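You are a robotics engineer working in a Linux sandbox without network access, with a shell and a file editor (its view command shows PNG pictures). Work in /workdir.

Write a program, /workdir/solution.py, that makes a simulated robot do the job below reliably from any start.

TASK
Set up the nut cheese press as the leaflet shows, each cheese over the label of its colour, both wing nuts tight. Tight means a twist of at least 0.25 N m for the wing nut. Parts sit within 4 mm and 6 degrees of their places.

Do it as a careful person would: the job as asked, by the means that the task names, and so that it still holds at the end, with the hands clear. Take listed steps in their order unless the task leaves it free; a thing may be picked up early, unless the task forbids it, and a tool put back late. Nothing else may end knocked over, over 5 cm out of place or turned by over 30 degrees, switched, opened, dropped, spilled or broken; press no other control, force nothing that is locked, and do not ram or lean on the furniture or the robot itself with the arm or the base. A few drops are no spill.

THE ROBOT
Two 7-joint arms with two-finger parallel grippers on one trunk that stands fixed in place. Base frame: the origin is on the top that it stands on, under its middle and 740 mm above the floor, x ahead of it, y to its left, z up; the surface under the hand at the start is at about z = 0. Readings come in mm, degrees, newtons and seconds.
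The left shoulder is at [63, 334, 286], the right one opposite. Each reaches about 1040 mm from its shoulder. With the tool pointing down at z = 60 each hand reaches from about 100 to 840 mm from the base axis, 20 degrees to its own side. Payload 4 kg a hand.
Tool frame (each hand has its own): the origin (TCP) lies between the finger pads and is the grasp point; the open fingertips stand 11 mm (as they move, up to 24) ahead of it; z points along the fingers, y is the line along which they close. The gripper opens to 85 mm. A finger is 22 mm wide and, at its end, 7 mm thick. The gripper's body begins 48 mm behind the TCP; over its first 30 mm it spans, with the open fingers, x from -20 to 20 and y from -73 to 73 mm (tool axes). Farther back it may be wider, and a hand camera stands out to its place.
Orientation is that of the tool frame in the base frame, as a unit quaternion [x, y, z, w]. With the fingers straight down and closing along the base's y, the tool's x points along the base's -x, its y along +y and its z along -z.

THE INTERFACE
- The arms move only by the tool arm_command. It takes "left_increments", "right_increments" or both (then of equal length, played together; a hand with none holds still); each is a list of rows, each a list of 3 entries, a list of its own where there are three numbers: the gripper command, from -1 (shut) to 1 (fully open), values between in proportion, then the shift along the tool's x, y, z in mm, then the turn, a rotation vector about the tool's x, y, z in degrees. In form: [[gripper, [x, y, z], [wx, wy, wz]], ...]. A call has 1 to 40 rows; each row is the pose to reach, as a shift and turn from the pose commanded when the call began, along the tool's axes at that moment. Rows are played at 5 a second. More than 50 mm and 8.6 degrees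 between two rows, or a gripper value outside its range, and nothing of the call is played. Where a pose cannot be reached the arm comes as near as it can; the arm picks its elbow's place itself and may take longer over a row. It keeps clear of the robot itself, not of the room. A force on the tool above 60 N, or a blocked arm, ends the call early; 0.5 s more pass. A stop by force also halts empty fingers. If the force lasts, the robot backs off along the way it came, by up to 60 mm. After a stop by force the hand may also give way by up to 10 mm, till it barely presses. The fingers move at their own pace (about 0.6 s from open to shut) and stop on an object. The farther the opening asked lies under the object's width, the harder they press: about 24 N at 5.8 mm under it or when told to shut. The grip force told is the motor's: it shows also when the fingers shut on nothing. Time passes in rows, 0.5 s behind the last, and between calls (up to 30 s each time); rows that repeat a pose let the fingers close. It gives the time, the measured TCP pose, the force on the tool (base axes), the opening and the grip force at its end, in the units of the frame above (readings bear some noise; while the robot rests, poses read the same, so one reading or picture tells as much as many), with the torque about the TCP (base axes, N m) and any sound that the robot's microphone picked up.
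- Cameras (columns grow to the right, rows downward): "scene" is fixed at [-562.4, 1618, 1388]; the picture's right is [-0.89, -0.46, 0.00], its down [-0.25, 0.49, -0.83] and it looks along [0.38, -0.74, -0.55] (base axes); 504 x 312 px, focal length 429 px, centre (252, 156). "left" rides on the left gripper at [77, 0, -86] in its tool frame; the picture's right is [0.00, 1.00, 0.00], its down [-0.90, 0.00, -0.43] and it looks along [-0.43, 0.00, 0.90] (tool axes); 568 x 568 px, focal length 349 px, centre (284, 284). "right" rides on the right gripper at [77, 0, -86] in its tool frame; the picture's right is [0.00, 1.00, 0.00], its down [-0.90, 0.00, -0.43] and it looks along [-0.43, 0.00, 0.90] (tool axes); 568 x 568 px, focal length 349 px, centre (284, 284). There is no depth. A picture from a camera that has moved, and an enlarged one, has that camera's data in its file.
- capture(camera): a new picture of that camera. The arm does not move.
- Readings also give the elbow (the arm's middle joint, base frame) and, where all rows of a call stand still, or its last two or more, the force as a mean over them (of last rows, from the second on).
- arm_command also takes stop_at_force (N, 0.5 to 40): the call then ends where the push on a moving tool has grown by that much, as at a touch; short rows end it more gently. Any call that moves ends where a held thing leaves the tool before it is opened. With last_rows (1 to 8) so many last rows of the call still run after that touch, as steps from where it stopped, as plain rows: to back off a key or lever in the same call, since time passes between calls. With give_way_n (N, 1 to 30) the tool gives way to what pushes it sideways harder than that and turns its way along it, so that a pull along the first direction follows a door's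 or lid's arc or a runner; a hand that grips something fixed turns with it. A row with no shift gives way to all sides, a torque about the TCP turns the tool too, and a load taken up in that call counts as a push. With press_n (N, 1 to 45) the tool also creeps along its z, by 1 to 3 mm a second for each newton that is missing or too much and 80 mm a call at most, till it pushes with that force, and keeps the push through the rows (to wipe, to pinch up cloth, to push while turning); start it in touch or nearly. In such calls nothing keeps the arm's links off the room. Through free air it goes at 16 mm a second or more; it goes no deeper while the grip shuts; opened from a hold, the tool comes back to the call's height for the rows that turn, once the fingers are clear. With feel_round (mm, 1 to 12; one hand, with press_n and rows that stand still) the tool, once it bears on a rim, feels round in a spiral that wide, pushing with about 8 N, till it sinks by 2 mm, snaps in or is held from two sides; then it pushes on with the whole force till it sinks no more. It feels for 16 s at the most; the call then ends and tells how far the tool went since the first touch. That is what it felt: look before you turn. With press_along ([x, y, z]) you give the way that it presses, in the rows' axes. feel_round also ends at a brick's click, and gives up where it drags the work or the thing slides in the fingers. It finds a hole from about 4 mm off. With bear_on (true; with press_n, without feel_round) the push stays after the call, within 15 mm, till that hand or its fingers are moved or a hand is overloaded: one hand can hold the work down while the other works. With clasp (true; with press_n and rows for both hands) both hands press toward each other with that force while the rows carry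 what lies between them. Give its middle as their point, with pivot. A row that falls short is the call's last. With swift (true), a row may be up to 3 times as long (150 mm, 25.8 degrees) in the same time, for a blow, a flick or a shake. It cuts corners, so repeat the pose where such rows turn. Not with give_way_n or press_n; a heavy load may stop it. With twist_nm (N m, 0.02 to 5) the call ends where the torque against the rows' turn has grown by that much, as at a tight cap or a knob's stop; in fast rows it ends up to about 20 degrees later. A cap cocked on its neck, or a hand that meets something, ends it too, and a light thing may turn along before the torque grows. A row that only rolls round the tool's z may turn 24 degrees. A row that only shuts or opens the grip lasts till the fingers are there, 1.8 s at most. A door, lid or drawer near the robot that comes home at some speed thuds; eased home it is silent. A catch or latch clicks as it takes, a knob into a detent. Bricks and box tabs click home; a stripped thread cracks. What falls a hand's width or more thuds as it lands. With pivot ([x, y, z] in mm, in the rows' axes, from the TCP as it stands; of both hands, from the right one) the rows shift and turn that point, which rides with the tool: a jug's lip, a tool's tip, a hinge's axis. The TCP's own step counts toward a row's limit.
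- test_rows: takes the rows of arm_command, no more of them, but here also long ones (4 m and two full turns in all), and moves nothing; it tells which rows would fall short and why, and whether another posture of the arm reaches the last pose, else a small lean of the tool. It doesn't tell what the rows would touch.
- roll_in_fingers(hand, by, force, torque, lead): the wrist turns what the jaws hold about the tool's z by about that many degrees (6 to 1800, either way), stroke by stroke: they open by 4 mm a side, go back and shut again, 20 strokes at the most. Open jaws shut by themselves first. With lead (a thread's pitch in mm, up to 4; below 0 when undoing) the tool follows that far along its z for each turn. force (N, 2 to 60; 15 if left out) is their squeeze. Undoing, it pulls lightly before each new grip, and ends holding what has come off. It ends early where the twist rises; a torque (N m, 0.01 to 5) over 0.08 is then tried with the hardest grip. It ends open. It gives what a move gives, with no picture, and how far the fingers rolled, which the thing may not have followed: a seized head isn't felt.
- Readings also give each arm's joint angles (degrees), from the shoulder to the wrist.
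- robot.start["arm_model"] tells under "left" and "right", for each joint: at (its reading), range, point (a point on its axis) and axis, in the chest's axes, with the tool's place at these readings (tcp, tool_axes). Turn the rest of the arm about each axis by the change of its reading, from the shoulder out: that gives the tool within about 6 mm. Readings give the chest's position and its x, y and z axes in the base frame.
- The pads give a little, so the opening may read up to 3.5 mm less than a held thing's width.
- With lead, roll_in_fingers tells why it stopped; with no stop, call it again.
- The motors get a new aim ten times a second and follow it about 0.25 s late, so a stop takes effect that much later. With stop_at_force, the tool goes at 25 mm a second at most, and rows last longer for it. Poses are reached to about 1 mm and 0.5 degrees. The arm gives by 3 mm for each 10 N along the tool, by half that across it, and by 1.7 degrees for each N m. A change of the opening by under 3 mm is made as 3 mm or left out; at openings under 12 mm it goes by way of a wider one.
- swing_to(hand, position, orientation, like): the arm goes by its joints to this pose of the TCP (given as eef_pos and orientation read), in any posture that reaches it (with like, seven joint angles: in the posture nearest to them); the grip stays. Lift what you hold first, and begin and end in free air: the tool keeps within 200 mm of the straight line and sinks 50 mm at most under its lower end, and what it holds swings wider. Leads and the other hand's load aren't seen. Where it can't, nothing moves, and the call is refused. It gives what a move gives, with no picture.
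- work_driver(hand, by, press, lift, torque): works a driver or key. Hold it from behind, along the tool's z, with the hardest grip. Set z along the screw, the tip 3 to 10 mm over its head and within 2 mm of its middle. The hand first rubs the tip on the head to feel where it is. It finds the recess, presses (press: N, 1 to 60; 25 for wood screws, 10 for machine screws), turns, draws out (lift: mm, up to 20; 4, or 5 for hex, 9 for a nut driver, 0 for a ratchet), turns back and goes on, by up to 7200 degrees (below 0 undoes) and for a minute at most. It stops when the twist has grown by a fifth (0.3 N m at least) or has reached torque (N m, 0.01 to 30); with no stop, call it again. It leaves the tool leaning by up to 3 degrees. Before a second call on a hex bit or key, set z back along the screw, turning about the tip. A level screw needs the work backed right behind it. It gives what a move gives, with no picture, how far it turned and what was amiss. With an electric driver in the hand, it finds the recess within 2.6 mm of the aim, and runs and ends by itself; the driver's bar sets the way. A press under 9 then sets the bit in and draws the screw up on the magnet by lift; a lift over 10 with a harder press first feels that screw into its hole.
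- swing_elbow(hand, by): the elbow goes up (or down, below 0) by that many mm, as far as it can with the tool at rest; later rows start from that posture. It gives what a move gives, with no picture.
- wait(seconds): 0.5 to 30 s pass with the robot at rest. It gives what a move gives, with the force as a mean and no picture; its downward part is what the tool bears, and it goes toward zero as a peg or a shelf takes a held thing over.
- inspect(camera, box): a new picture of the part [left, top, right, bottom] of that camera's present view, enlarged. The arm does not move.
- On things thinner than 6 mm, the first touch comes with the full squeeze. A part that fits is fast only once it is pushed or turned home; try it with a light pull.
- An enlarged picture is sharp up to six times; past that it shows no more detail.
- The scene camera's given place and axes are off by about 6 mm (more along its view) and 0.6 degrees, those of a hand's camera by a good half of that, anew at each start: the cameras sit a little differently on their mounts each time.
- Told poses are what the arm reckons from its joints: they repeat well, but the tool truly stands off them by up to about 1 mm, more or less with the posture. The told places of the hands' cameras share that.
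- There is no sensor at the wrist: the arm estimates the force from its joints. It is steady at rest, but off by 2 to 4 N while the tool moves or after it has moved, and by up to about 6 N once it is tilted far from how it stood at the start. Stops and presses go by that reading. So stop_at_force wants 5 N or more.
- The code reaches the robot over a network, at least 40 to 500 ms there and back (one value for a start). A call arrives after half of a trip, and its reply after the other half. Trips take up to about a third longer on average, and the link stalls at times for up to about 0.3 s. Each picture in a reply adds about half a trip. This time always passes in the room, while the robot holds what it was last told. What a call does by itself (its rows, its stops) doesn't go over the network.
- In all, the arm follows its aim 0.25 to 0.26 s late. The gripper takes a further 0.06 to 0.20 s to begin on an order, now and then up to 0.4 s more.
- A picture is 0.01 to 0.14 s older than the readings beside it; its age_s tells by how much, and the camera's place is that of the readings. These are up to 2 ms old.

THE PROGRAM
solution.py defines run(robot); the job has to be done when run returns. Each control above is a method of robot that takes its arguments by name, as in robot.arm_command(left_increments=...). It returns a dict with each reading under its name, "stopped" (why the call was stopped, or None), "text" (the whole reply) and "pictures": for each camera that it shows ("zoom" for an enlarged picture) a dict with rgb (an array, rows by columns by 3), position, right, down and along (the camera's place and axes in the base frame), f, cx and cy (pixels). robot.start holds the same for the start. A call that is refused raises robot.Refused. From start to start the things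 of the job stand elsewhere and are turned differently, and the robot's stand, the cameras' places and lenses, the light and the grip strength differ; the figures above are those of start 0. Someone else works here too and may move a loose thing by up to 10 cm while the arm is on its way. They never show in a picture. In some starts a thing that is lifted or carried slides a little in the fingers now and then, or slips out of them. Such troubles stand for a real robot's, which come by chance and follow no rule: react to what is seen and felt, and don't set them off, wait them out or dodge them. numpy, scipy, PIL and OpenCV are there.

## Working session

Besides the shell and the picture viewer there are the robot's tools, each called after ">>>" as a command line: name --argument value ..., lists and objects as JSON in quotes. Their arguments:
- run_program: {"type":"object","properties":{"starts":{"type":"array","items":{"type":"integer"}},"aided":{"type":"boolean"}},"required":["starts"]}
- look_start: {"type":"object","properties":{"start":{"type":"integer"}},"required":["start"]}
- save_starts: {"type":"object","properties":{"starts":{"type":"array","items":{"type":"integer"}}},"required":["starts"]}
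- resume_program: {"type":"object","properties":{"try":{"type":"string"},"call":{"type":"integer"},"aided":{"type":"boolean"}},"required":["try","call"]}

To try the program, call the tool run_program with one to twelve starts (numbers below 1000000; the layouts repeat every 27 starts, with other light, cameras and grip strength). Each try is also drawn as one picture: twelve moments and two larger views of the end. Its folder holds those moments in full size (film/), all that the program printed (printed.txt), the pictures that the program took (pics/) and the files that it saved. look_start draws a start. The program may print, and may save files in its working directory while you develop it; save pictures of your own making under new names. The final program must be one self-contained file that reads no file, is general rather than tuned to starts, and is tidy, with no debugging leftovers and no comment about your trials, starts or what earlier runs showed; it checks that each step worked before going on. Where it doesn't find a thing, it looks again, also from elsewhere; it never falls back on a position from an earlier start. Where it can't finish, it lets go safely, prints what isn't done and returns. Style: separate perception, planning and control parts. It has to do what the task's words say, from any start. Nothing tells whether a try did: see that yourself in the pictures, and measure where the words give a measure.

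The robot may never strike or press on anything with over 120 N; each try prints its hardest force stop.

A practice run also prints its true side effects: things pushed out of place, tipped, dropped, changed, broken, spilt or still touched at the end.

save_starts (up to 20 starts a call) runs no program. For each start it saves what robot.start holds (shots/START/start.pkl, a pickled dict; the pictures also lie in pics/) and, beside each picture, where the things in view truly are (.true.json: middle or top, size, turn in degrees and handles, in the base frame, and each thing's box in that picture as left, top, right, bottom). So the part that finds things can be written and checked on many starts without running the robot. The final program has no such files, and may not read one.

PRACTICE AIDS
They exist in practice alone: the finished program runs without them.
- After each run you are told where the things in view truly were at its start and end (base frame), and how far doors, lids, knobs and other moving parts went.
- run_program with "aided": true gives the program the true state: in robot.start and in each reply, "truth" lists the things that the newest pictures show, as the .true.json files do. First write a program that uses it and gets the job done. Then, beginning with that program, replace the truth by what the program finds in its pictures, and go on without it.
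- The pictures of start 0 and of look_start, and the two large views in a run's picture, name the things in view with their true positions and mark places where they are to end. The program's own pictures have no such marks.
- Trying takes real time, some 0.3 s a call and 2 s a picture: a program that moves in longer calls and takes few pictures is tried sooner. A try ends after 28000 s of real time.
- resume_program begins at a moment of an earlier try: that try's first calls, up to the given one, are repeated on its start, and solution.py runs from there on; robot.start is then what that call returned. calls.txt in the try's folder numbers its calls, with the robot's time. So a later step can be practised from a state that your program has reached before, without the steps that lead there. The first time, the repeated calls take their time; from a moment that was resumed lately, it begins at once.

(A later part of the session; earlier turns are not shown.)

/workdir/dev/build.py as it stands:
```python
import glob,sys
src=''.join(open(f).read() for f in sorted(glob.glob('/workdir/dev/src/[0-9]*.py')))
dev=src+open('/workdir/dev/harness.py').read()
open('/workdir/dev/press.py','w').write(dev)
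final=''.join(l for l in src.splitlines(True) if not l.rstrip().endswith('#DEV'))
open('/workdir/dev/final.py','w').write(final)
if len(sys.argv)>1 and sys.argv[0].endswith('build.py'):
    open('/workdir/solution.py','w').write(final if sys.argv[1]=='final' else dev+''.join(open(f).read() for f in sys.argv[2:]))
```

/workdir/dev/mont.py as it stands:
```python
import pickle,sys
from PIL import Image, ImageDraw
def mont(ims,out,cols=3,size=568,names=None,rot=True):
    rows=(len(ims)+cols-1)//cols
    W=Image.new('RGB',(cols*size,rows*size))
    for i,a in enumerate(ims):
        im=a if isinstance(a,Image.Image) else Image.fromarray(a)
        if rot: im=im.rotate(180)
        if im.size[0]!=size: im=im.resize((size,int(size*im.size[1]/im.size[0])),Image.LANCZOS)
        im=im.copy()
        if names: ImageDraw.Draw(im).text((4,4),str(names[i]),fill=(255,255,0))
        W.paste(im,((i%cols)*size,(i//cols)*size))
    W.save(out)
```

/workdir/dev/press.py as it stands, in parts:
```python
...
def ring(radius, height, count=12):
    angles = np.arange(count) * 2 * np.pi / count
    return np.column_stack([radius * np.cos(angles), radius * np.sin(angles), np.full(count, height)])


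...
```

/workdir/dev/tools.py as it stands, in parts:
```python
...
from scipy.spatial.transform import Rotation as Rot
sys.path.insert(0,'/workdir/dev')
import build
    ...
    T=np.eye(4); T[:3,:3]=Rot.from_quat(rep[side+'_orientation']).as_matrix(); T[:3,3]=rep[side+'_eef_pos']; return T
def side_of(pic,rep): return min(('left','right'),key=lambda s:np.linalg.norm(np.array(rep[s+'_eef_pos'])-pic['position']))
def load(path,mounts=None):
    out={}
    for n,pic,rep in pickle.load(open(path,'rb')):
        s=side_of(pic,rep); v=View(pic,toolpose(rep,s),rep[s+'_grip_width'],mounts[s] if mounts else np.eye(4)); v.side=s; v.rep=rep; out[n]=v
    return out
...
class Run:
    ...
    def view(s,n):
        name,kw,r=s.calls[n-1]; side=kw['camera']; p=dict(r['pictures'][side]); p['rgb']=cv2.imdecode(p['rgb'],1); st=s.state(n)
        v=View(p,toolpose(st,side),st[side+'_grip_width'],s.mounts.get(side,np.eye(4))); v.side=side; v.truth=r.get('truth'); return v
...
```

View /tmp/m.png

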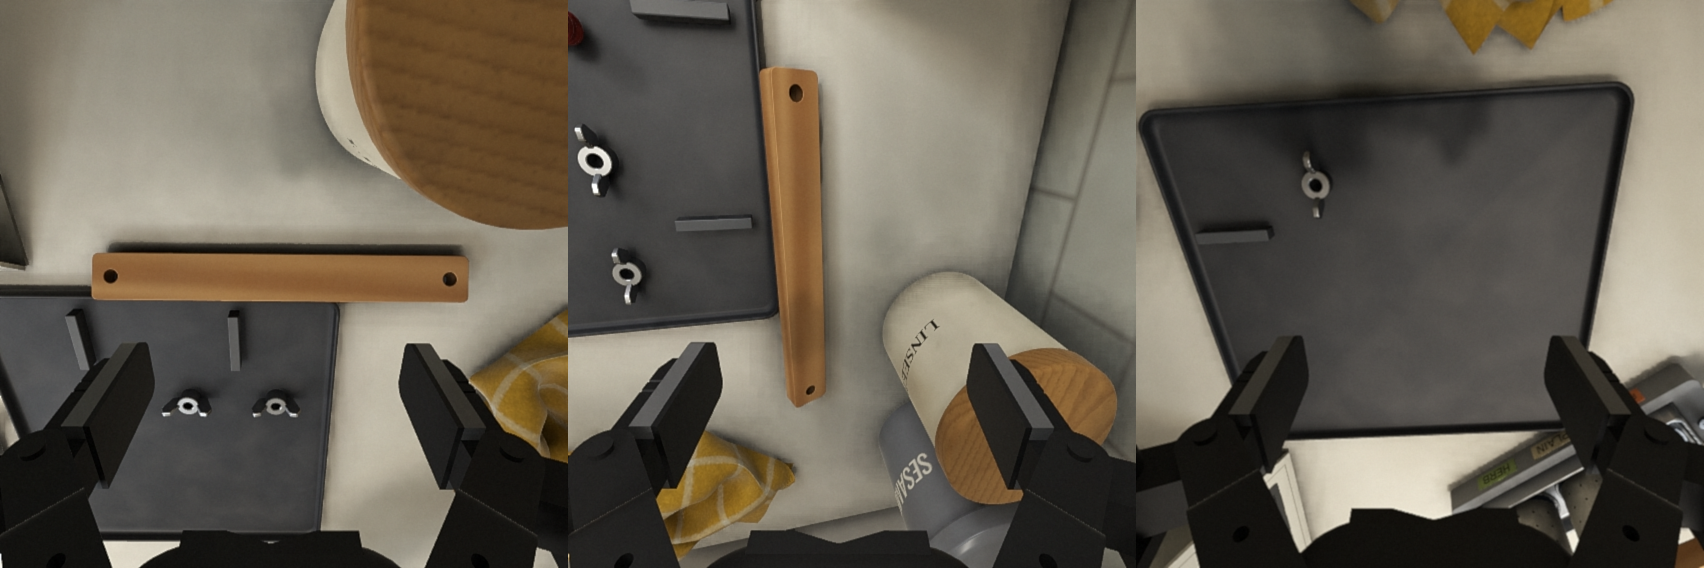

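```bash
cd /workdir && cat > /tmp/b6.py <<'E'
import sys,time,json; sys.path.insert(0,'/workdir/dev')
from tools import *
ims=[]
for s in (0,1,2,4,7,11,19,20,24,26,33,38):
    st=pickle.load(open(f'shots/{s}/start.pkl','rb')); p=st['pictures']['scene']
    im=cv2.resize(np.ascontiguousarray(p['rgb']),None,fx=2,fy=2,interpolation=cv2.INTER_CUBIC)
    R=np.array([p['right'],p['down'],p['along']])
    for (x,y,r,h) in ((665,-490,55,132),(660,-605,55,132),(660,370,57,230)):
        for z in (0,h):
            P=(ring(r,z,30)+(x,y,0)-p['position'])@R.T; U=(P[:,:2]/P[:,2:]*p['f']+(p['cx'],p['cy']))*2
            for u in U: cv2.circle(im,tuple(int(a) for a in u),1,(0,255,0),-1)
    cv2.putText(im,str(s),(5,40),0,1.4,(255,0,0),3)
    ims.append(cv2.resize(im[:470],(540,252)))
cv2.imwrite('/tmp/m.png',np.vstack([np.hstack(ims[k:k+3]) for k in (0,3,6,9)])[...,::-1])
E
python /tmp/b6.py
```

```text
(no output)
```

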